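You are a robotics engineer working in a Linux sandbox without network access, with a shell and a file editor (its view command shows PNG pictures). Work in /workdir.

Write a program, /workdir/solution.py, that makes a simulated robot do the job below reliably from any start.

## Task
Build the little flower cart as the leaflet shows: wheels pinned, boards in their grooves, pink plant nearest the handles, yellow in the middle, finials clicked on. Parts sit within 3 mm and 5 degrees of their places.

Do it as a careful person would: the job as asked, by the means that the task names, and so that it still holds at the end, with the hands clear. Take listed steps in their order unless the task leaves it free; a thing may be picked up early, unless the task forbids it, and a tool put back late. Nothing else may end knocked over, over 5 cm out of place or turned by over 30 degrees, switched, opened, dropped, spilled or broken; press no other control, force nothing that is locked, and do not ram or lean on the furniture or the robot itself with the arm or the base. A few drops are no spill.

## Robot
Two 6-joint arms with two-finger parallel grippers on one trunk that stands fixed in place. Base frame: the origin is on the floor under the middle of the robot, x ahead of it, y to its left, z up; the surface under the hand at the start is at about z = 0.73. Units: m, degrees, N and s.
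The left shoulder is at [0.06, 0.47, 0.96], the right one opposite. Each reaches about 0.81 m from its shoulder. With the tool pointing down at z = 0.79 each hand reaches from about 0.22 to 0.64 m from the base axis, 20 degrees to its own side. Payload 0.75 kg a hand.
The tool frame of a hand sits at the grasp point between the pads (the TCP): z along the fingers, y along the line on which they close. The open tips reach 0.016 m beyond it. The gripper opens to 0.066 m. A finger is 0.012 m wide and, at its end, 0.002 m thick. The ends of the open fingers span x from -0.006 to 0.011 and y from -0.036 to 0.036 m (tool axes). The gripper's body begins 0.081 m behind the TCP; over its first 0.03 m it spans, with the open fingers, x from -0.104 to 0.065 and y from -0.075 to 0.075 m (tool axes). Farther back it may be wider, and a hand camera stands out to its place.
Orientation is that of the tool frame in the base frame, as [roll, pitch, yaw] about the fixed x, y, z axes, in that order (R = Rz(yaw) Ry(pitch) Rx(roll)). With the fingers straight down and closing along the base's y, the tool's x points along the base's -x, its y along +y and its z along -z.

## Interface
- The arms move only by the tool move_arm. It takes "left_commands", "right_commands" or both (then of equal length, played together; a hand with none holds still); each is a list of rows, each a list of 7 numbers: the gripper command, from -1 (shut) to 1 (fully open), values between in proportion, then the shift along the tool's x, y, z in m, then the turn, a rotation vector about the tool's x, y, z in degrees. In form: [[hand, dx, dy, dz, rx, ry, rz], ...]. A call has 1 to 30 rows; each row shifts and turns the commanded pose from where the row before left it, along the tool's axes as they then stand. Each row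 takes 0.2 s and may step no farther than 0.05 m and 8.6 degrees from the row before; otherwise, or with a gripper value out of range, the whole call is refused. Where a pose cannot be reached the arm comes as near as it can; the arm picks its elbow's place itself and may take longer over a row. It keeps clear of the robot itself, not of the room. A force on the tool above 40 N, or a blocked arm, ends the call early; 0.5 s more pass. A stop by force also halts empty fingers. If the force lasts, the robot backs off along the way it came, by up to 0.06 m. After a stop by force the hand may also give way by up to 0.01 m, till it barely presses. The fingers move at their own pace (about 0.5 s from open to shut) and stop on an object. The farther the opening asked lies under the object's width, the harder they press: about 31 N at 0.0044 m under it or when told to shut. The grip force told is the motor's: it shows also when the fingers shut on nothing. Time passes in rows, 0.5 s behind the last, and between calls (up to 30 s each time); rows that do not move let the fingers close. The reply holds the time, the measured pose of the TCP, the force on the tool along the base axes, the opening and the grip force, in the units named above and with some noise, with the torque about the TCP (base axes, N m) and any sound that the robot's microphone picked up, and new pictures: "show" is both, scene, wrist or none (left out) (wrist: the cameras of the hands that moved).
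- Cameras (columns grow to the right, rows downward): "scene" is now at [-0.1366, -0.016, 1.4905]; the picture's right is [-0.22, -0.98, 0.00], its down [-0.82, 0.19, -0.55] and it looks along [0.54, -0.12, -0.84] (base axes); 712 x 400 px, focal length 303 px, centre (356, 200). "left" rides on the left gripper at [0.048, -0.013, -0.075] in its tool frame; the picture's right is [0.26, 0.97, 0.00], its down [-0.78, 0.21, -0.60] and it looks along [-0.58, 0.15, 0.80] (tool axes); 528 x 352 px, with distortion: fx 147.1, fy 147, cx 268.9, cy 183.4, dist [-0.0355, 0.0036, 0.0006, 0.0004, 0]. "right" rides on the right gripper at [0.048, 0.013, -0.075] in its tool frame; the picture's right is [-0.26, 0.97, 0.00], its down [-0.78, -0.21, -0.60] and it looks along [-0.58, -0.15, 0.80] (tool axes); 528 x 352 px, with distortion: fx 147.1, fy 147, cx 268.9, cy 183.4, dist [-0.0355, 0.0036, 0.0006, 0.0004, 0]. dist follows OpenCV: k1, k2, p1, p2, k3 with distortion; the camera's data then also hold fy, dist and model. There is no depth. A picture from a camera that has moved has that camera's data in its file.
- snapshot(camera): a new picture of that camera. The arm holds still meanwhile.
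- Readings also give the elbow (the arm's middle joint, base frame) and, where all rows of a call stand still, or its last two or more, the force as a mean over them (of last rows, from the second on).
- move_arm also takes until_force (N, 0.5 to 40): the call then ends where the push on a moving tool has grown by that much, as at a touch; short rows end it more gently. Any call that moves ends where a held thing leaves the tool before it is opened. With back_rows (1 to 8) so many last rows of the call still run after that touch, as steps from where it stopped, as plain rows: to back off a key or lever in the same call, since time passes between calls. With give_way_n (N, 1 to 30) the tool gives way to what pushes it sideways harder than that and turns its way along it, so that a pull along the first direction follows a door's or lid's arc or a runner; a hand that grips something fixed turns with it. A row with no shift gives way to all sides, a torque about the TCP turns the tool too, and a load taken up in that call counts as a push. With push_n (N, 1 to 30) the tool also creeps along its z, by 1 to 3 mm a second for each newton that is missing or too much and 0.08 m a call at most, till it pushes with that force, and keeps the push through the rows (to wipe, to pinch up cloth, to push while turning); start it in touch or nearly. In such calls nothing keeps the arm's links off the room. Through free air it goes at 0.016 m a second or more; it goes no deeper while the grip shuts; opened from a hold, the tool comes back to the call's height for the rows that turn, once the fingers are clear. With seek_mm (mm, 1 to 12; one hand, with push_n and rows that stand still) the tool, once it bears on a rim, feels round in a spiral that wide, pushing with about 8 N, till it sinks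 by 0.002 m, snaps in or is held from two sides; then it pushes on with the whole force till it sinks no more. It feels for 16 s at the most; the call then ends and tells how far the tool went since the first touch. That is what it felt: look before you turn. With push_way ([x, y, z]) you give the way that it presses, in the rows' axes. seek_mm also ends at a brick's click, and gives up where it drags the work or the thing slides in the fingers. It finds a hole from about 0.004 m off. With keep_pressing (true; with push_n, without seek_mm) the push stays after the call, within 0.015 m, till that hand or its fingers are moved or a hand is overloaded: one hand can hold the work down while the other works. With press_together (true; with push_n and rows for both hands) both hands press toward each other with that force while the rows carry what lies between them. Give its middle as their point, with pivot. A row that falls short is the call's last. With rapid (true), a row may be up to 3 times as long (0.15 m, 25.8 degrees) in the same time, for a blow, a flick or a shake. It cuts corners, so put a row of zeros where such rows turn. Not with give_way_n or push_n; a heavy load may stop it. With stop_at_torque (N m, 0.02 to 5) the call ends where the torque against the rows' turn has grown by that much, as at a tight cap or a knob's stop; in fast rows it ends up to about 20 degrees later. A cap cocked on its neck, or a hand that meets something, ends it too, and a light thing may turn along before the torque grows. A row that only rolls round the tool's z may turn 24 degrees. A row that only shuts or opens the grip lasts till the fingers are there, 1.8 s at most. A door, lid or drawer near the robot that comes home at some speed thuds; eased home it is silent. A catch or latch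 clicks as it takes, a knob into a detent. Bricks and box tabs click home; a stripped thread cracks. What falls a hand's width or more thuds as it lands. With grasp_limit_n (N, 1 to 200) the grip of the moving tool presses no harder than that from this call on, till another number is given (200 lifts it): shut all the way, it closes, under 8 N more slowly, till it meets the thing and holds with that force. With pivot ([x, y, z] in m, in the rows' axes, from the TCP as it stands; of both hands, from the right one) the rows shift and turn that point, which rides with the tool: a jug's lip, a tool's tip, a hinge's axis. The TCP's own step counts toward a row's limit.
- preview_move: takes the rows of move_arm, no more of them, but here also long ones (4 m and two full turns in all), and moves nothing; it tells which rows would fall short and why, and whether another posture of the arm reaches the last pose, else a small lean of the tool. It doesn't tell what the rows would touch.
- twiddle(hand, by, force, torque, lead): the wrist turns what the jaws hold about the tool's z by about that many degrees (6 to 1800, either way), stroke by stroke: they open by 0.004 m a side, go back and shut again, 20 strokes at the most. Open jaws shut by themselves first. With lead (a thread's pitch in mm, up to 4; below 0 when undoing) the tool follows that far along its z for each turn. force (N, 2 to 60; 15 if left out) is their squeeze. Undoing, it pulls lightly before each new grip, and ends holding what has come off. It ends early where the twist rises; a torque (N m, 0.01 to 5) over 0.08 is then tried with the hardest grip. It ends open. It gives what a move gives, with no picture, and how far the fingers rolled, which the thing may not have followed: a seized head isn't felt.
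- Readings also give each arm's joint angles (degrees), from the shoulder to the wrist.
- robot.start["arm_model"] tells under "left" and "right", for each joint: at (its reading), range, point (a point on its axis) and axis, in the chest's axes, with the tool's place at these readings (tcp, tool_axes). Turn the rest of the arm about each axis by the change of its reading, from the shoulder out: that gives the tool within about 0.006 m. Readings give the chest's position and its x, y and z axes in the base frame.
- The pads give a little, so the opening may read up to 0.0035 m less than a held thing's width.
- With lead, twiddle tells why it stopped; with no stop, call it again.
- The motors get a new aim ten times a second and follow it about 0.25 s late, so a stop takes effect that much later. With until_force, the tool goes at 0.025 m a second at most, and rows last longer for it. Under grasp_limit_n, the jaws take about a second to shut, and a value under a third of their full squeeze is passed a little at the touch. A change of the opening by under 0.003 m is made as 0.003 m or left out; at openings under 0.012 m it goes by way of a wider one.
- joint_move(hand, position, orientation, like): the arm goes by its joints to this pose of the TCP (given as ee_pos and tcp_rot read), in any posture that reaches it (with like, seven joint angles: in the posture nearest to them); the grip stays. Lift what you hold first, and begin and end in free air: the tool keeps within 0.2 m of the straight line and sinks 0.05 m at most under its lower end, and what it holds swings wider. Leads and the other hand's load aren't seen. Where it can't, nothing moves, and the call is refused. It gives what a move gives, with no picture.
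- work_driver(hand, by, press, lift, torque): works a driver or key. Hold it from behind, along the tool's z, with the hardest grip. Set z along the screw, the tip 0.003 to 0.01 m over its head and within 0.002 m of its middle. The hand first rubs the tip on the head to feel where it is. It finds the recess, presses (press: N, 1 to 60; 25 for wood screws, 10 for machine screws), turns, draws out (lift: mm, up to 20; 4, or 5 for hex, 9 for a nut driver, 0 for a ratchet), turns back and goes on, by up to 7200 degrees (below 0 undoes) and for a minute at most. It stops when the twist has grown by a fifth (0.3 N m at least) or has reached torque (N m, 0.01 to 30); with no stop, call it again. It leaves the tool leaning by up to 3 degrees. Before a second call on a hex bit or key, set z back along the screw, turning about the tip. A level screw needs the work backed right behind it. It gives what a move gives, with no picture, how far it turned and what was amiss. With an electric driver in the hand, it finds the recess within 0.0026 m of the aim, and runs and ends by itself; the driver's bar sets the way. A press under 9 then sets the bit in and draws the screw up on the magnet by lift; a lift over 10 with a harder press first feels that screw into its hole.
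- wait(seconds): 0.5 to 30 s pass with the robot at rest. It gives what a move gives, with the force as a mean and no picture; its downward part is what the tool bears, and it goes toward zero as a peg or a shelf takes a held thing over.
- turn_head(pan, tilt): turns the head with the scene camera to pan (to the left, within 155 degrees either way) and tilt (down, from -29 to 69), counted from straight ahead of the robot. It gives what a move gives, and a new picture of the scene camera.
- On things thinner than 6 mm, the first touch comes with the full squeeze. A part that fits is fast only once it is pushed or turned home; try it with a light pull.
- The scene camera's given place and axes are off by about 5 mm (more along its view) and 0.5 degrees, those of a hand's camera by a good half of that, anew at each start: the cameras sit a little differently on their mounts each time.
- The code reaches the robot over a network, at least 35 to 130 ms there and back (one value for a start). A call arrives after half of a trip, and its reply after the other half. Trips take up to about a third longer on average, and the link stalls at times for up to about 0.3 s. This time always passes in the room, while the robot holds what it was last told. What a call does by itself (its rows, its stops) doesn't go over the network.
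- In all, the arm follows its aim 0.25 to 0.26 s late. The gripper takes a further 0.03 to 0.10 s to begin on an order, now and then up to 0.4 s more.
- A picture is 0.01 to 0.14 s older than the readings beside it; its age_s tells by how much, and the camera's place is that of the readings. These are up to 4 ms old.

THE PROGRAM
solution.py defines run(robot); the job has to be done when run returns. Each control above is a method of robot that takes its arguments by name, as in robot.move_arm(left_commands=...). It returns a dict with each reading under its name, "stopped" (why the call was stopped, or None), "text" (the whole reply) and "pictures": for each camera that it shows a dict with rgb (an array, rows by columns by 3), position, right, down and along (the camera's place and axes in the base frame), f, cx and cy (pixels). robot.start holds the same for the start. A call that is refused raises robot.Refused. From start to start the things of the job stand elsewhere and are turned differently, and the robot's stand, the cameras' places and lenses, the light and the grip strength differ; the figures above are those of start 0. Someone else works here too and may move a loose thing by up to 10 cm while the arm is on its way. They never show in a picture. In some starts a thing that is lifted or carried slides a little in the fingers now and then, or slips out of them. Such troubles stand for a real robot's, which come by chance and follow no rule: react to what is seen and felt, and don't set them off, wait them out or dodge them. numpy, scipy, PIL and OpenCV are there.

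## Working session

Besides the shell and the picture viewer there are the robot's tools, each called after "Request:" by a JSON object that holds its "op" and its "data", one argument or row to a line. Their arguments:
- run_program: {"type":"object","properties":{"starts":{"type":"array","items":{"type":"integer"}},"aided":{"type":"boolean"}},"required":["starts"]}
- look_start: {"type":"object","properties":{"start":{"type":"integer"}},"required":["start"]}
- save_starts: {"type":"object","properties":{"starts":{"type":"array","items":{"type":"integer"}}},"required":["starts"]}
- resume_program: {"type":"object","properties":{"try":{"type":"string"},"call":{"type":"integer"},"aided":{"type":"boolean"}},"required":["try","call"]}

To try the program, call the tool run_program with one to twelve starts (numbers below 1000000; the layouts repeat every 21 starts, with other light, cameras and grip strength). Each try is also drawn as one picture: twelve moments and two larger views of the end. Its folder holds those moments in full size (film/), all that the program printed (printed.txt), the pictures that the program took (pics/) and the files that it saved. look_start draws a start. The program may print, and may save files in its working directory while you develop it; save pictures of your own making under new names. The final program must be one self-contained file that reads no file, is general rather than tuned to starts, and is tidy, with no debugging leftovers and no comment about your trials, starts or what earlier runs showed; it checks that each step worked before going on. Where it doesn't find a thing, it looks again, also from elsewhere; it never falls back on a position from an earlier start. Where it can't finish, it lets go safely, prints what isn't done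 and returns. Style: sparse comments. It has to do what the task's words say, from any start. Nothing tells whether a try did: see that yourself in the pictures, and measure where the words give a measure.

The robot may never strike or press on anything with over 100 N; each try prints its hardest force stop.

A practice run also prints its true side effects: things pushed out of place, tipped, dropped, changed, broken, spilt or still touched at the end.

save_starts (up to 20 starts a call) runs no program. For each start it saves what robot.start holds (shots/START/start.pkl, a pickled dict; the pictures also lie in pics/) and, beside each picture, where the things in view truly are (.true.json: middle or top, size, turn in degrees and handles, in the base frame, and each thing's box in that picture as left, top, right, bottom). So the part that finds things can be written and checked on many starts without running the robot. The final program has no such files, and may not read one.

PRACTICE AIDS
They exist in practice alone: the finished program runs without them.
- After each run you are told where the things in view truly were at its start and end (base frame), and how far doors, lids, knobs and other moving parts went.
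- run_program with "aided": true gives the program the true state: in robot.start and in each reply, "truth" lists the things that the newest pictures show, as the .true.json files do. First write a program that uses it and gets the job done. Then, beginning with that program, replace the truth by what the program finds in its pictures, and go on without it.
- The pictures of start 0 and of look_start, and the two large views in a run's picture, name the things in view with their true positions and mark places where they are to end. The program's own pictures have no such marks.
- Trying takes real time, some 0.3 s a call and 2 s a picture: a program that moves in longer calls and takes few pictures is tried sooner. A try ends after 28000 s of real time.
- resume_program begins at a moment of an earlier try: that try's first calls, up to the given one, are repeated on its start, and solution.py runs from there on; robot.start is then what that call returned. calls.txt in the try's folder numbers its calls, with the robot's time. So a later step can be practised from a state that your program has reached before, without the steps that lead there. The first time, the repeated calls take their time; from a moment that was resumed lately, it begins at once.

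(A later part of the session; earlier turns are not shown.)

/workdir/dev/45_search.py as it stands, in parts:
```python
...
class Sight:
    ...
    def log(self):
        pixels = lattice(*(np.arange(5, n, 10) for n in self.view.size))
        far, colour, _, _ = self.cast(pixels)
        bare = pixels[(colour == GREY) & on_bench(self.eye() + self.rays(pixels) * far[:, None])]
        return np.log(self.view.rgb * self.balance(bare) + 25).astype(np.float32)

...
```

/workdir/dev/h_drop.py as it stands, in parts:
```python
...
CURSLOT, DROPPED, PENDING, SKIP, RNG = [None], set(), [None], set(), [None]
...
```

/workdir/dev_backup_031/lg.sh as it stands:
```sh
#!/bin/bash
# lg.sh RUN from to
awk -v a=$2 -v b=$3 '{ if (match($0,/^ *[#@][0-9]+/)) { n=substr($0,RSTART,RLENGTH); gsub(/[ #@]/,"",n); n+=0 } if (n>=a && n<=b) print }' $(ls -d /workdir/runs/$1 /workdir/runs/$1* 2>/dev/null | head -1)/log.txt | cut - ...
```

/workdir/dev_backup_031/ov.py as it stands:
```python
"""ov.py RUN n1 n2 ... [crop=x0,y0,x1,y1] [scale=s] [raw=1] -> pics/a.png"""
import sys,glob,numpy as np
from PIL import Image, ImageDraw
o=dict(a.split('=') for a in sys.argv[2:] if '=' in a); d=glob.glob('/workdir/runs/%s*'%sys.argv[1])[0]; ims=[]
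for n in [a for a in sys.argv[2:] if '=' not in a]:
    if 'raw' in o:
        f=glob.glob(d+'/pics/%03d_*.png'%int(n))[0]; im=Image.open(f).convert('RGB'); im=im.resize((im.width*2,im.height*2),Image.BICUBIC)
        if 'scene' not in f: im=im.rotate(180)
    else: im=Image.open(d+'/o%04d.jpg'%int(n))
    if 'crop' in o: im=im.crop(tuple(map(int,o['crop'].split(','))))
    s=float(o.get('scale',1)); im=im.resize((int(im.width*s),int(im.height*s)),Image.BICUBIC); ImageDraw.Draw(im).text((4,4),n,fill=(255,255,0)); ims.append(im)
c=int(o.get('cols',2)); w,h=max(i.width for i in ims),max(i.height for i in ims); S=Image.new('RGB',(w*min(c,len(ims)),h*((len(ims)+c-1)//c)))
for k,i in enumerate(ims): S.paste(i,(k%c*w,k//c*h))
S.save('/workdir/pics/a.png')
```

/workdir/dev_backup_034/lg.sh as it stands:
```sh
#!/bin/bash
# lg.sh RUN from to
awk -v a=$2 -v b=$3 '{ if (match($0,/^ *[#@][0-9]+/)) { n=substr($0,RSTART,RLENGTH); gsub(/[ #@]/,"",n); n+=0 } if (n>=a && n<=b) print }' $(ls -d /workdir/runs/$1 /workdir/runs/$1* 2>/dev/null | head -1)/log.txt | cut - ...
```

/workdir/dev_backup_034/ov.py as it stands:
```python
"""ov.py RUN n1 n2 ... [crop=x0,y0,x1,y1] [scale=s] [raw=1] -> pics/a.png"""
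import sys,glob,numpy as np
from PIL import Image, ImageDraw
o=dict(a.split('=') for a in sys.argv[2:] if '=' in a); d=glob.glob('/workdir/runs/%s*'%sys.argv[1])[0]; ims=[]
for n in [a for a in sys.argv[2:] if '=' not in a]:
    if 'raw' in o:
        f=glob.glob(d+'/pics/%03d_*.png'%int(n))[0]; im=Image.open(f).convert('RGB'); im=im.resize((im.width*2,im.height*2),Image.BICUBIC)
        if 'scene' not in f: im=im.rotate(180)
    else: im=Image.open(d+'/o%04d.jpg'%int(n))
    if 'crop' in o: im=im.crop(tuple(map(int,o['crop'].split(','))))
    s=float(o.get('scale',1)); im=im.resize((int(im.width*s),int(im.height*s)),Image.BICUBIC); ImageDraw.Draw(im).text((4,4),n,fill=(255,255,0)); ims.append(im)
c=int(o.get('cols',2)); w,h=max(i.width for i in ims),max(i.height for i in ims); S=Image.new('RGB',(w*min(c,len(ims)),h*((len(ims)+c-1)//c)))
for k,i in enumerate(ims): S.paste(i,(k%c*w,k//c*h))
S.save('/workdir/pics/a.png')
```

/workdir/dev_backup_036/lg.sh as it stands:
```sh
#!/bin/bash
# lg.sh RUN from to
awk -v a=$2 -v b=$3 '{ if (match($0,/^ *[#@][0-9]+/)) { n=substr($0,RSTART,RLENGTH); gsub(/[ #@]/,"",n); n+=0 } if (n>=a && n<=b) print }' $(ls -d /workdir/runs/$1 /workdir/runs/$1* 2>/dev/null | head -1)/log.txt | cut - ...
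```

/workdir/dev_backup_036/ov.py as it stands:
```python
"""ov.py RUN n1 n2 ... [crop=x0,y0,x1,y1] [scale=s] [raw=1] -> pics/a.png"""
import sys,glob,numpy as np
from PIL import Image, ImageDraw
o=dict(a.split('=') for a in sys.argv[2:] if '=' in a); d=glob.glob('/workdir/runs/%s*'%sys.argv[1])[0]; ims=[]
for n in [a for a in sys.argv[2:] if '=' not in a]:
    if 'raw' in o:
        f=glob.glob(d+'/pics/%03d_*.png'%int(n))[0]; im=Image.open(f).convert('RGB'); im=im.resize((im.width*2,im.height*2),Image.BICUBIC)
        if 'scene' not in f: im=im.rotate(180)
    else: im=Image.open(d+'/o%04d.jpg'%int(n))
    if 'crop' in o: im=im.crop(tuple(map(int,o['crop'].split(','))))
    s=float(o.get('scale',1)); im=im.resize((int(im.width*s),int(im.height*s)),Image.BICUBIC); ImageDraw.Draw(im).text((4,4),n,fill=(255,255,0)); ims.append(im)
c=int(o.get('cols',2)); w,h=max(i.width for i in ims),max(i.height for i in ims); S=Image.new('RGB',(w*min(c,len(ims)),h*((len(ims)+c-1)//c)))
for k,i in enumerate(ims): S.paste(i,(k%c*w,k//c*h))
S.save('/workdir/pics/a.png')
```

Request:
{"op": "run_program", "data": {
  "starts": [1,4,7,10,13,16],
  "aided": true
}}

```text
start 1: the program ran to its end; ended at 2759 s after 1755 calls; force stops 0; side effects: none; picture: runs/038_start1/film.png
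truly, at the start (base frame, m): cart chassis middle [0.512, 0.028, 0.777], turned -90.0 degrees; side board middle [0.473, 0.294, 0.755], turned -88.0 degrees; side board middle [0.523, 0.296, 0.755], turned -88.0 degrees; tail board middle [0.573, 0.298, 0.755], turned -88.0 degrees; cart wheel middle [0.606, -0.206, 0.782], turned -112.0 degrees; canopy pole middle [0.565, -0.308, 0.813], turned -112.0 degrees; cart wheel middle [0.662, -0.229, 0.782], turned -112.0 degrees; canopy pole middle [0.62, -0.331, 0.813], turned -112.0 degrees; striped canopy middle [0.67, 0.185, 0.754], turned -90.0 degrees; pink potted plant middle [0.362, -0.104, 0.766], turned 44.0 degrees; yellow potted plant middle [0.32, -0.336, 0.766], turned 90.0 degrees; purple potted plant middle [0.324, -0.193, 0.766], turned -1.0 degrees; ball finial middle [0.388, 0.384, 0.739], turned 123.0 degrees
truly, at the end (base frame, m): cart chassis middle [0.354, 0.017, 0.777], turned -89.0 degrees; side board middle [0.312, -0.004, 0.805], turned -89.0 degrees; side board middle [0.396, -0.003, 0.805], turned -89.0 degrees; tail board middle [0.353, 0.087, 0.805], turned -179.0 degrees; cart wheel middle [0.416, -0.043, 0.768], turned -89.0 degrees; linch pin middle [0.589, -0.263, 0.756], turned -112.0 degrees; canopy pole middle [0.355, -0.113, 0.863], turned -81.0 degrees; cart wheel middle [0.293, -0.044, 0.768], turned 91.0 degrees; linch pin middle [0.274, -0.044, 0.774], turned -99.0 degrees; canopy pole middle [0.611, -0.22, 0.762], turned -136.0 degrees; striped canopy middle [0.67, 0.185, 0.754], turned -90.0 degrees; pink potted plant middle [0.353, 0.05, 0.822], turned 31.0 degrees; yellow potted plant middle [0.353, -0.004, 0.822], turned -176.0 degrees; purple potted plant middle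 [0.324, -0.193, 0.766], turned -1.0 degrees; ball finial middle [0.388, 0.384, 0.739], turned 123.0 degrees; leaflet middle [0.423, 0.791, 0.863], turned 180.0 degrees
10 the pole is not to be seen
SKIP 10 fitting a pole the pole is not to be seen
11 the pole is not to be seen
The flower cart is built.

start 4: the program ran to its end; ended at 2134 s after 1484 calls; force stops 0; side effects: none; picture: runs/038_start4/film.png
truly, at the start (base frame, m): cart chassis middle [0.34, 0.04, 0.777], turned -73.0 degrees; side board middle [0.347, 0.327, 0.755], turned -91.0 degrees; side board middle [0.397, 0.325, 0.755], turned -91.0 degrees; tail board middle [0.447, 0.324, 0.755], turned -91.0 degrees; cart wheel middle [0.616, -0.214, 0.782], turned -117.0 degrees; canopy pole middle [0.566, -0.312, 0.813], turned -117.0 degrees; cart wheel middle [0.67, -0.242, 0.782], turned -117.0 degrees; canopy pole middle [0.62, -0.339, 0.813], turned -117.0 degrees; striped canopy middle [0.598, 0.217, 0.754], turned -78.0 degrees; pink potted plant middle [0.583, 0.033, 0.766], turned 100.0 degrees; yellow potted plant middle [0.34, -0.259, 0.766], turned -6.0 degrees; purple potted plant middle [0.477, -0.276, 0.766], turned -2.0 degrees; ball finial middle [0.671, 0.378, 0.739], turned 37.0 degrees; ball finial middle [0.576, 0.495, 0.739], turned -61.0 degrees; candelabra foot middle [0.505, -0.715, 0.789], turned -90.0 degrees; drip pan middle [0.45, -0.845, 0.736], turned -90.0 degrees
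truly, at the end (base frame, m): cart chassis middle [0.353, 0.024, 0.777], turned -89.0 degrees; side board middle [0.311, 0.002, 0.805], turned -89.0 degrees; side board middle [0.395, 0.005, 0.805], turned -89.0 degrees; tail board middle [0.352, 0.093, 0.805], turned 1.0 degrees; cart wheel middle [0.292, -0.038, 0.768], turned -89.0 degrees; linch pin middle [0.596, -0.269, 0.756], turned -120.0 degrees; canopy pole middle [0.356, -0.105, 0.863], turned -87.0 degrees; cart wheel middle [0.416, -0.035, 0.768], turned -89.0 degrees; linch pin middle [0.274, -0.038, 0.774], turned -137.0 degrees; canopy pole middle [0.306, -0.193, 0.735], turned -162.0 degrees; striped canopy middle [0.598, 0.217, 0.754], turned -78.0 degrees; pink potted plant middle [0.352, 0.055, 0.822], turned -154.0 degrees; yellow potted plant middle [0.353, 0.003, 0.822], turned -52.0 degrees; purple potted plant middle [0.477, -0.276, 0.766], turned -2.0 degrees; ball finial middle [0.671, 0.378, 0.739], turned 37.0 degrees; ball finial middle [0.576, 0.495, 0.739], turned -61.0 degrees
8 the yellow plant has slid in the fingers
8 right arm: stopped (right hand): the held thing left the tool; the commanded pose is now the measured one
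10 the right arm cannot reach so far
10 no free way for the right arm
10 no free way for the right arm
10 no free way for the right arm
10 no free way for the right arm
10 no free way for the right arm
SKIP 10 fitting a pole no free way for the right arm
The flower cart is built.

start 7: the program ran to its end; ended at 3521 s after 2961 calls; force stops 0; side effects: cart finial is still touched; picture: runs/038_start7/film.png
truly, at the start (base frame, m): cart chassis middle [0.503, 0.069, 0.777], turned -91.0 degrees; side board middle [0.336, 0.399, 0.755], turned -102.0 degrees; side board middle [0.385, 0.389, 0.755], turned -102.0 degrees; tail board middle [0.434, 0.379, 0.755], turned -102.0 degrees; cart wheel middle [0.528, -0.178, 0.782], turned -57.0 degrees; canopy pole middle [0.587, -0.271, 0.813], turned -57.0 degrees; cart wheel middle [0.578, -0.146, 0.782], turned -57.0 degrees; canopy pole middle [0.638, -0.238, 0.813], turned -57.0 degrees; striped canopy middle [0.67, 0.235, 0.754], turned -90.0 degrees; pink potted plant middle [0.336, 0.017, 0.766], turned -122.0 degrees; yellow potted plant middle [0.321, -0.238, 0.766], turned -143.0 degrees; purple potted plant middle [0.326, -0.137, 0.766], turned -34.0 degrees; ball finial middle [0.438, 0.532, 0.739], turned -175.0 degrees; ball finial middle [0.64, 0.389, 0.739], turned -147.0 degrees; board rack middle [0.385, 0.389, 0.739], turned -102.0 degrees; wheel rack middle [0.577, -0.2, 0.743], turned -57.0 degrees
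truly, at the end (base frame, m): cart chassis middle [0.352, 0.021, 0.777], turned -90.0 degrees; side board middle [0.394, 0.0, 0.805], turned -90.0 degrees; side board middle [0.311, 0.0, 0.805], turned -90.0 degrees; tail board middle [0.353, 0.09, 0.805], turned 180.0 degrees; cart wheel middle [0.414, -0.041, 0.768], turned 90.0 degrees; linch pin middle [0.501, -0.214, 0.736], turned -73.0 degrees; canopy pole middle [0.352, -0.109, 0.863], turned -26.0 degrees; cart wheel middle [0.291, -0.04, 0.768], turned -90.0 degrees; linch pin middle [0.271, -0.04, 0.774], turned -33.0 degrees; striped canopy middle [0.353, 0.0, 0.907], turned -90.0 degrees; pink potted plant middle [0.353, 0.052, 0.822], turned -66.0 degrees; yellow potted plant middle [0.352, -0.001, 0.822], turned 170.0 degrees; purple potted plant middle [0.409, -0.164, 0.766], turned -52.0 degrees; ball finial middle [0.299, 0.545, 1.038], turned -47.0 degrees; ball finial middle [0.64, 0.389, 0.739], turned -147.0 degrees; board rack middle [0.391, 0.388, 0.739], turned -101.0 degrees
13 the finial does not go in
13 the finial does not go in
13 the left arm cannot reach so far
13 no free way for the left arm
13 no free way for the left arm
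13 no free way for the left arm
SKIP 13 fitting a finial no free way for the left arm
The flower cart is built.

start 10: the program ran to its end; ended at 2268 s after 1677 calls; force stops 0; side effects: none; picture: runs/038_start10/film.png
truly, at the start (base frame, m): cart chassis middle [0.554, 0.035, 0.777], turned -92.0 degrees; side board middle [0.493, 0.299, 0.755], turned -87.0 degrees; side board middle [0.543, 0.301, 0.755], turned -87.0 degrees; tail board middle [0.592, 0.304, 0.755], turned -87.0 degrees; cart wheel middle [0.593, -0.225, 0.782], turned -102.0 degrees; canopy pole middle [0.57, -0.332, 0.813], turned -102.0 degrees; cart wheel middle [0.652, -0.238, 0.782], turned -102.0 degrees; canopy pole middle [0.628, -0.345, 0.813], turned -102.0 degrees; striped canopy middle [0.72, 0.185, 0.754], turned -90.0 degrees; pink potted plant middle [0.371, -0.079, 0.766], turned 89.0 degrees; yellow potted plant middle [0.353, -0.186, 0.766], turned 82.0 degrees; purple potted plant middle [0.493, -0.296, 0.766], turned 130.0 degrees; ball finial middle [0.492, 0.482, 0.739], turned 101.0 degrees; ball finial middle [0.313, 0.11, 0.739], turned -128.0 degrees; board rack middle [0.543, 0.301, 0.739], turned -87.0 degrees
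truly, at the end (base frame, m): cart chassis middle [0.348, 0.02, 0.777], turned -90.0 degrees; side board middle [0.306, -0.001, 0.805], turned -90.0 degrees; side board middle [0.391, -0.002, 0.805], turned -90.0 degrees; tail board middle [0.349, 0.089, 0.805], turned 0.0 degrees; cart wheel middle [0.41, -0.041, 0.768], turned -90.0 degrees; linch pin middle [0.588, -0.282, 0.756], turned -120.0 degrees; canopy pole middle [0.348, -0.11, 0.863], turned -70.0 degrees; cart wheel middle [0.286, -0.041, 0.768], turned -90.0 degrees; canopy pole middle [0.349, 0.108, 0.863], turned -52.0 degrees; striped canopy middle [0.72, 0.185, 0.754], turned -90.0 degrees; pink potted plant middle [0.348, 0.053, 0.822], turned -142.0 degrees; yellow potted plant middle [0.348, -0.001, 0.822], turned 74.0 degrees; purple potted plant middle [0.493, -0.296, 0.766], turned 130.0 degrees; ball finial middle [0.492, 0.482, 0.739], turned 101.0 degrees; ball finial middle [0.38, 0.216, 0.739], turned -100.0 degrees; flower dish middle [0.525, -0.55, 0.738], turned -90.0 degrees
7 left arm: stopped in row 4 (left hand): the held thing left the tool; the commanded pose is now the measured one
12 no hand can get at the canopy
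12 no hand can get at the canopy
12 no hand can get at the canopy
12 no hand can get at the canopy
12 no hand can get at the canopy
12 no hand can get at the canopy
12 no hand can get at the canopy
SKIP 12 fitting a canopy no hand can get at the canopy
The flower cart is built.

start 13: the program ran to its end; ended at 2674 s after 1967 calls; force stops 0; side effects: none; picture: runs/038_start13/film.png
truly, at the start (base frame, m): cart chassis middle [0.507, 0.027, 0.777], turned -93.0 degrees; side board middle [0.413, 0.337, 0.755], turned -84.0 degrees; side board middle [0.463, 0.343, 0.755], turned -84.0 degrees; tail board middle [0.513, 0.348, 0.755], turned -84.0 degrees; cart wheel middle [0.551, -0.244, 0.782], turned -91.0 degrees; linch pin middle [0.479, -0.224, 0.736], turned 42.0 degrees; canopy pole middle [0.55, -0.354, 0.813], turned -91.0 degrees; cart wheel middle [0.611, -0.244, 0.782], turned -91.0 degrees; canopy pole middle [0.61, -0.354, 0.813], turned -91.0 degrees; striped canopy middle [0.67, 0.185, 0.754], turned -90.0 degrees; pink potted plant middle [0.336, -0.142, 0.766], turned 46.0 degrees; yellow potted plant middle [0.387, -0.298, 0.766], turned -12.0 degrees; purple potted plant middle [0.401, -0.214, 0.766], turned -178.0 degrees; ball finial middle [0.383, 0.114, 0.739], turned -83.0 degrees; wheel rack middle [0.58, -0.289, 0.743], turned -91.0 degrees; column sleeve middle [0.545, -0.435, 0.757], turned -90.0 degrees
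truly, at the end (base frame, m): cart chassis middle [0.351, 0.027, 0.777], turned -88.0 degrees; side board middle [0.394, 0.008, 0.805], turned -88.0 degrees; side board middle [0.31, 0.005, 0.805], turned -88.0 degrees; tail board middle [0.348, 0.096, 0.805], turned 2.0 degrees; cart wheel middle [0.415, -0.031, 0.768], turned -88.0 degrees; linch pin middle [0.273, -0.036, 0.774], turned -4.0 degrees; canopy pole middle [0.348, 0.115, 0.863], turned -16.0 degrees; cart wheel middle [0.292, -0.036, 0.769], turned -88.0 degrees; canopy pole middle [0.357, -0.103, 0.863], turned -21.0 degrees; striped canopy middle [0.352, 0.006, 0.907], turned -88.0 degrees; pink potted plant middle [0.35, 0.059, 0.822], turned 94.0 degrees; yellow potted plant middle [0.352, 0.007, 0.822], turned 73.0 degrees; purple potted plant middle [0.401, -0.214, 0.766], turned -178.0 degrees; ball finial middle [0.348, 0.115, 0.945], turned 87.0 degrees; board rack middle [0.46, 0.342, 0.739], turned -84.0 degrees; flower dish middle [0.475, -0.55, 0.738], turned -90.0 degrees
7 right arm: stopped in row 1 (right hand): the held thing left the tool; the commanded pose is now the measured one
8 the yellow plant has slid in the fingers
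11 right arm: it found no way there; nothing moved
The flower cart is built.

start 16: the program ran to its end; ended at 2234 s after 1684 calls; force stops 0; side effects: none; picture: runs/038_start16/film.png
truly, at the start (base frame, m): cart chassis middle [0.362, -0.071, 0.777], turned -80.0 degrees; side board middle [0.428, 0.364, 0.755], turned -88.0 degrees; side board middle [0.478, 0.366, 0.755], turned -88.0 degrees; tail board middle [0.528, 0.368, 0.755], turned -88.0 degrees; cart wheel middle [0.525, -0.234, 0.782], turned -81.0 degrees; linch pin middle [0.534, -0.293, 0.756], turned -81.0 degrees; canopy pole middle [0.542, -0.343, 0.813], turned -81.0 degrees; cart wheel middle [0.584, -0.225, 0.782], turned -81.0 degrees; linch pin middle [0.693, -0.229, 0.736], turned -158.0 degrees; canopy pole middle [0.601, -0.333, 0.813], turned -81.0 degrees; striped canopy middle [0.656, 0.207, 0.754], turned -89.0 degrees; pink potted plant middle [0.391, -0.446, 0.766], turned -96.0 degrees; yellow potted plant middle [0.447, -0.319, 0.766], turned -62.0 degrees; purple potted plant middle [0.31, -0.279, 0.766], turned 113.0 degrees; ball finial middle [0.57, 0.169, 0.739], turned 18.0 degrees; ball finial middle [0.476, 0.115, 0.739], turned -64.0 degrees
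truly, at the end (base frame, m): cart chassis middle [0.348, 0.024, 0.777], turned -89.0 degrees; side board middle [0.306, 0.003, 0.805], turned -89.0 degrees; side board middle [0.391, 0.004, 0.805], turned -89.0 degrees; tail board middle [0.347, 0.094, 0.805], turned 1.0 degrees; cart wheel middle [0.41, -0.036, 0.768], turned -89.0 degrees; linch pin middle [0.268, -0.038, 0.774], turned -119.0 degrees; canopy pole middle [0.35, -0.105, 0.863], turned -51.0 degrees; cart wheel middle [0.288, -0.037, 0.768], turned -89.0 degrees; linch pin middle [0.693, -0.229, 0.736], turned -158.0 degrees; canopy pole middle [0.382, -0.402, 0.735], turned 0.0 degrees; striped canopy middle [0.656, 0.207, 0.754], turned -89.0 degrees; pink potted plant middle [0.335, 0.066, 0.823], turned 27.0 degrees; yellow potted plant middle [0.347, 0.003, 0.822], turned -70.0 degrees; purple potted plant middle [0.31, -0.279, 0.766], turned 113.0 degrees; ball finial middle [0.57, 0.169, 0.739], turned 18.0 degrees; wheel rack middle [0.562, -0.274, 0.743], turned -81.0 degrees
10 the right arm cannot reach so far
10 the right arm cannot reach so far
10 the right arm cannot reach so far
10 the right arm cannot reach so far
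10 the right arm cannot reach so far
10 the right arm cannot reach so far
SKIP 10 fitting a pole the right arm cannot reach so far
The flower cart is built.
```

```bash
cd /workdir; cat > dev/st.sh <<'E'
#!/bin/bash
# st.sh RUN fromstep tostep pattern lines
grep -E "DROP|SKIP|RECOVER|TAKE|STEP|RELEASED|gap|STOP|SITS|Trace|$4" /workdir/runs/$1/log.txt | grep -v "^  @" | awk "/STEP $2 /{f=1} /STEP $3 /{f=0} f" | cut -c1-150 | uniq -f 2 | head -${5:-24}
E
chmod +x dev/st.sh; for s in 1 4 16; do echo == $s; dev/st.sh 038_start$s 12 19 "TRUTH canopy pole|find pole" 26; done; echo; dev/st.sh 038_start16 9 12 "TRUTH pink|find pink|TRUTH yellow|find yellow" 40
```

```text
== 1
#1311 1736s STEP 12 cpu 143
#1312 1736s TAKE pole right cost 0.8 g4 skew 0 [619.4 -337.8 736.0 | -0.1 0.1 -115.6] tilt 30 30
#1327 1754s gap 8.8
#1337 1763s DROP pole [615.8,-317.4,905.]
#1340 1767s gap 0.0
#1340 1767s RECOVER test drop
#1346 1779s TRUTH canopy pole [618.,-314.,834.] -114.0
#1346 1779s find pole [667.3 -337.6 735.0 | -180.0 90.0 156.9]
#1352 1794s TRUTH canopy pole [611.,-220.,762.] -136.0
#1352 1794s find pole False
#1366 1826s SITS pole False
#1370 1837s find pole False
#1489 2176s SITS pole False
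#1489 2176s SKIP 10 fitting a pole
#1492 2187s RECOVER the pole is not to be seen
#1495 2190s find pole False
#1495 2190s STEP 13 cpu 218
#1496 2190s find pole False
#1502 2208s SITS pole False
#1506 2219s find pole False
#1619 2529s find pole [589.6 617.0 735.0 | -0.3 90.0 178.7]
#1623 2539s find pole False
#1631 2561s SITS pole False
#1631 2561s RECOVER the pole is not to be seen
#1637 2575s find pole False
#1644 2594s SITS pole False
== 4
#1309 1891s STEP 12 cpu 186
#1310 1891s TAKE pole right cost 0.9 g4 skew 0 [620.3 -344.0 736.0 | 0.0 0.1 -120.4] tilt 30 30
#1325 1910s gap 8.5
#1332 1916s DROP pole [618.9,-343.3,853.1]
#1335 1919s gap 5.0
#1335 1919s RECOVER test drop
#1340 1929s TRUTH canopy pole [275.,-551.,966.] -161.0
#1346 1944s TRUTH canopy pole [356.,125.,879.] -101.0
#1354 1957s RECOVER the right arm cannot reach so far
#1364 1982s RECOVER no free way for the right arm
#1380 1998s SKIP 10 fitting a pole
#1384 2009s TRUTH canopy pole [331.,-263.,807.] -87.0
#1397 2020s TRUTH canopy pole [306.,-193.,735.] -162.0
#1400 2028s RECOVER no free way for the right arm
#1403 2031s find pole [326.5 -265.2 735.0 | -0.5 90.0 107.5]
#1403 2031s STEP 13 cpu 196
#1410 2044s TAKE pole right cost 0.0 g0 skew 0 [568.3 -314.1 736.2 | 0.0 0.1 -120.5] tilt 0 0
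#1425 2062s gap 8.5
#1484 2134s RELEASED pole [[-0.2,0.3,0.7]] [108.9 0.1 56.0 | 0.0 0.1 140.0]
== 16
#1288 1675s STEP 12 cpu 201
#1289 1675s TAKE pole right cost 0.9 g4 skew 0 [603.2 -333.8 736.1 | 0.1 0.0 -81.1] tilt 30 30
#1303 1690s gap 8.5
#1310 1696s DROP pole [603.3,-333.,853.2]
#1313 1699s gap 5.1
#1313 1699s RECOVER test drop
#1319 1710s TRUTH canopy pole [259.,-551.,974.] -81.0
#1325 1725s TRUTH canopy pole [349.,112.,887.] -17.0
#1378 1774s TRUTH canopy pole [349.,114.,863.] -14.0
#1455 1831s RECOVER the right arm cannot reach so far
#1464 1857s TRUTH canopy pole [240.,-550.,998.] -81.0
#1479 1885s RECOVER the right arm cannot reach so far
#1494 1922s TRUTH canopy pole [347.,112.,880.] -15.0
#1503 1937s RECOVER the right arm cannot reach so far
#1579 2094s SKIP 10 fitting a pole
#1587 2120s TRUTH canopy pole [392.,-352.,803.] 0.0
#1599 2129s TRUTH canopy pole [382.,-402.,735.] 0.0
#1602 2137s RECOVER the right arm cannot reach so far
#1605 2140s find pole [382.6 -325.2 735.0 | -179.7 90.0 90.6]
#1605 2140s STEP 13 cpu 220
#1610 2148s TAKE pole right cost 0.0 g0 skew 0 [543.7 -342.7 736.2 | 0.0 0.1 -81.0] tilt 0 0
#1625 2165s gap 8.5
#1684 2234s RELEASED pole [[-0.1,0.2,0.4]] [109.0 0.1 56.1 | 0.0 0.1 140.0]

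#1058 1362s STEP 9 cpu 180
#1059 1362s TAKE pink plant right cost 0.4 g2 skew 0 [392.5 -447.2 730.0 | 0.0 -0.0 1.7] tilt 15 15
#1079 1394s gap 44.5
#1087 1401s DROP pink plant [392.8,-446.1,835.7]
#1090 1404s gap 0.0
#1090 1404s RECOVER test drop
#1096 1414s find pink plant [393.7 -446.6 730.0 | 0.0 -0.0 0.0]
#1099 1414s find pink plant [393.9 -446.9 730.0 | 0.0 -0.0 0.0]
#1104 1428s find pink plant [393.6 -447.3 730.0 | 0.0 -0.0 -0.0]
#1109 1440s TAKE pink plant right cost 0.4 g2 skew 0 [393.6 -447.3 730.0 | -0.0 0.0 0.0] tilt 15 15
#1126 1456s gap 44.5
#1178 1516s RELEASED pink plant [[-0.3,-0.2,0.7]] [-53.0 -0.0 56.2 | -0.1 0.0 140.0]
#1178 1516s STEP 10 cpu 193
#1179 1516s TAKE yellow plant right cost 0.3 g2 skew 0 [448.2 -320.0 730.1 | 0.0 -0.0 4.1] tilt 15 15
#1194 1535s gap 44.5
#1201 1540s DROP yellow plant [448.7,-319.5,797.1]
#1204 1544s gap 0.0
#1204 1544s RECOVER test drop
#1210 1555s find yellow plant [451.8 -319.6 730.0 | -0.0 -0.0 0.0]
#1223 1592s TAKE yellow plant right cost 0.3 g2 skew 0 [451.9 -320.1 730.0 | -0.0 -0.0 0.0] tilt 15 15
#1237 1606s gap 44.5
#1288 1675s RELEASED yellow plant [[-0.1,-0.7,1.2]] [-0.0 -0.1 56.1 | -0.5 -0.4 140.0]
```

```bash
cd /workdir && dev/st.sh 038_start10 14 19 "TRUTH striped|find canopy" 20; echo; dev/st.sh 038_start7 15 19 "TRUTH ball|find finial" 30; echo; dev/st.sh 038_start13 13 14 "TRUTH canopy pole|find pole" 20
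```

```text
#1648 2232s STEP 14 cpu 209
#1649 2232s RECOVER no hand can get at the canopy
#1677 2267s SKIP 12 fitting a canopy

#1574 2190s STEP 15 cpu 147
#1581 2202s find finial [637.4 394.8 738.6 | 0.0 81.0 33.0]
#1585 2211s find finial [435.4 536.2 738.6 | 0.0 81.0 5.8]
#1585 2211s TAKE finial left cost 2.0 g2 skew 0 [435.4 536.2 738.6 | 0.0 81.0 5.8] tilt 33 48
#1599 2229s gap 16.9
#1605 2239s DROP finial [446.,265.2,903.3]
#1608 2242s gap 0.0
#1608 2242s RECOVER test drop
#1614 2253s TRUTH ball finial [510.,145.,742.] -85.0
#1614 2253s find finial False
#1626 2274s find finial [508.7 150.1 742.0 | -0.0 -0.0 4.0]
#1626 2274s TAKE finial left cost 0.0 g8 skew 0 [508.7 150.1 742.0 | -0.0 -0.0 4.0] tilt 0 0
#1642 2290s gap 13.7
#2337 2903s RECOVER the finial does not go in
#2373 2960s find finial [322.9 239.4 742.0 | 0.0 -0.0 -12.0]
#2380 2973s find finial [321.9 239.5 742.0 | -0.0 -0.0 8.0]
#2380 2973s TAKE finial left cost 0.0 g8 skew 0 [321.9 239.5 742.0 | -0.0 -0.0 8.0] tilt 0 0
#2394 2987s gap 16.5
#2937 3470s RECOVER the finial does not go in
#2952 3501s RECOVER the left arm cannot reach so far
#2954 3504s RECOVER no free way for the left arm
#2958 3511s SKIP 13 fitting a finial

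#1572 2146s STEP 13 cpu 270
#1573 2146s TAKE pole right cost 3.2 g30 skew 0 [333.2 -337.3 735.0 | -180.0 90.0 -12.6] tilt 2 2
#1587 2165s gap 8.5
#1596 2180s TAKE pole left cost 2.1 g3 skew 0 [408.2 -49.8 966.2 | -0.2 -56.7 -60.2] tilt 27 30
#1610 2199s gap 8.5
#1613 2202s RECOVER right arm: it found no way there; nothing moved
#1707 2320s RELEASED pole [[0.6,0.5,0.5]] [109.0 -0.1 56.0 | -0.1 0.0 170.0]
```

```bash
cd /workdir && F='s/!?(boardR|pink|yellow|purple|pole|tail|side|chassi|wheelR|wheel) [0-9.]+\/[0-9]+~[0-9.]+ //g; s/\((board|canopy|chassi|pink|yellow|purple|wheel|linch) [-0-9.]+\) //g'; dev/lg.sh 038_start7 1614 1690 1000 | sed -E "$F" | cut -c1-200 | head -24; dev/lg.sh 038_start7 2925 2960 1000 | sed -E "$F" | cut -c1-200 | head -20; python dev/ov.py 038_start7 1626 1632 1638 2390 crop=300,150,800,560 scale=1.3
```

```text
#1614 2253s TRUTH ball finial [510.,145.,742.] -85.0
#1614 2253s find finial False
  @1614 scene: (finial 0.44) (linch 0.25)
#1615 2253s find finial False
  @1615 scene: (finial 0.44) (linch 0.26)
#1616 2253s find finial False
  @1616 scene: (finial 0.44) (linch 0.26)
#1617 2253s find finial False
  @1617 scene: (finial 0.44) (linch 0.25)
#1622 2267s find finial False
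  @1622 left: f0.99 {no 0.64>0.64} ;
#1626 2274s find finial [508.7 150.1 742.0 | -0.0 -0.0 4.0]
  @1626 left: f0.83 {no 0.61>0.62} ; <finial [3.2, 3.5]> finial 0.87/16~0.5 ; (finial 0.56)
#1626 2274s TAKE finial left cost 0.0 g8 skew 0 [508.7 150.1 742.0 | -0.0 -0.0 4.0] tilt 0 0
  @1631 left: f1.00 {no 0.44>0.50} ; {no 0.62>0.71} finial 0.62/21~0.2 ; (finial 0.63)
#1642 2290s gap 13.7
  @1637 left: f1.00 {no 0.30>0.35} ; {no 0.42>0.71} finial 0.42/22~0.4 ; (finial 0.54)
#1656 2321s watch 2 145
  @1652 left: canopy 0.94/222~1.4 ; finial 0.72/19~0.3 ;
  @1658 left: canopy 0.95/220~0.2 ; {no 0.50>0.52} finial 0.50/20~0.1 ;
  @1660 right: canopy 0.95/222~1.6 ; {no 0.19>0.40} !finial 0.19/16~0.3 ;
#1660 2324s measure [[0.6,-1.7,13.7]] doubt 1.04
  @1663 left: canopy 0.93/218~0.5 ; {no 0.57>0.59} finial 0.57/20~0.1 ;
  @1665 right: canopy 0.95/222~0.2 ; {no 0.12>0.30} !finial 0.12/14~0.1 ;
  @2932 left: canopy 0.83/203~0.7 ; {no 0.54>0.55} finial 0.54/26~0.0 ;
  @2934 right: canopy 0.97/380~1.7 ; {no 0.39>0.43} finial 0.39/11~0.1 ;
#2934 3466s touch [[2.2,-2.,2.2]] 
#2937 3470s RECOVER the finial does not go in
  @2947 left: ; {no 0.60>0.60} finial 0.60/28~0.0 ;
#2952 3501s RECOVER the left arm cannot reach so far
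#2954 3504s RECOVER no free way for the left arm
#2956 3507s RECOVER no free way for the left arm
#2958 3511s SKIP 13 fitting a finialTraceback (most recent call last):
  File "/workdir/dev/ov.py", line 9, in <module>
    else: im=Image.open(d+'/o%04d.jpg'%int(n))
             ~~~~~~~~~~^^^^^^^^^^^^^^^^^^^^^^^
    fp = builtins.open(filename, "rb")
FileNotFoundError: [Errno 2] No such file or directory: '/workdir/runs/038_start7/o1632.jpg'
```

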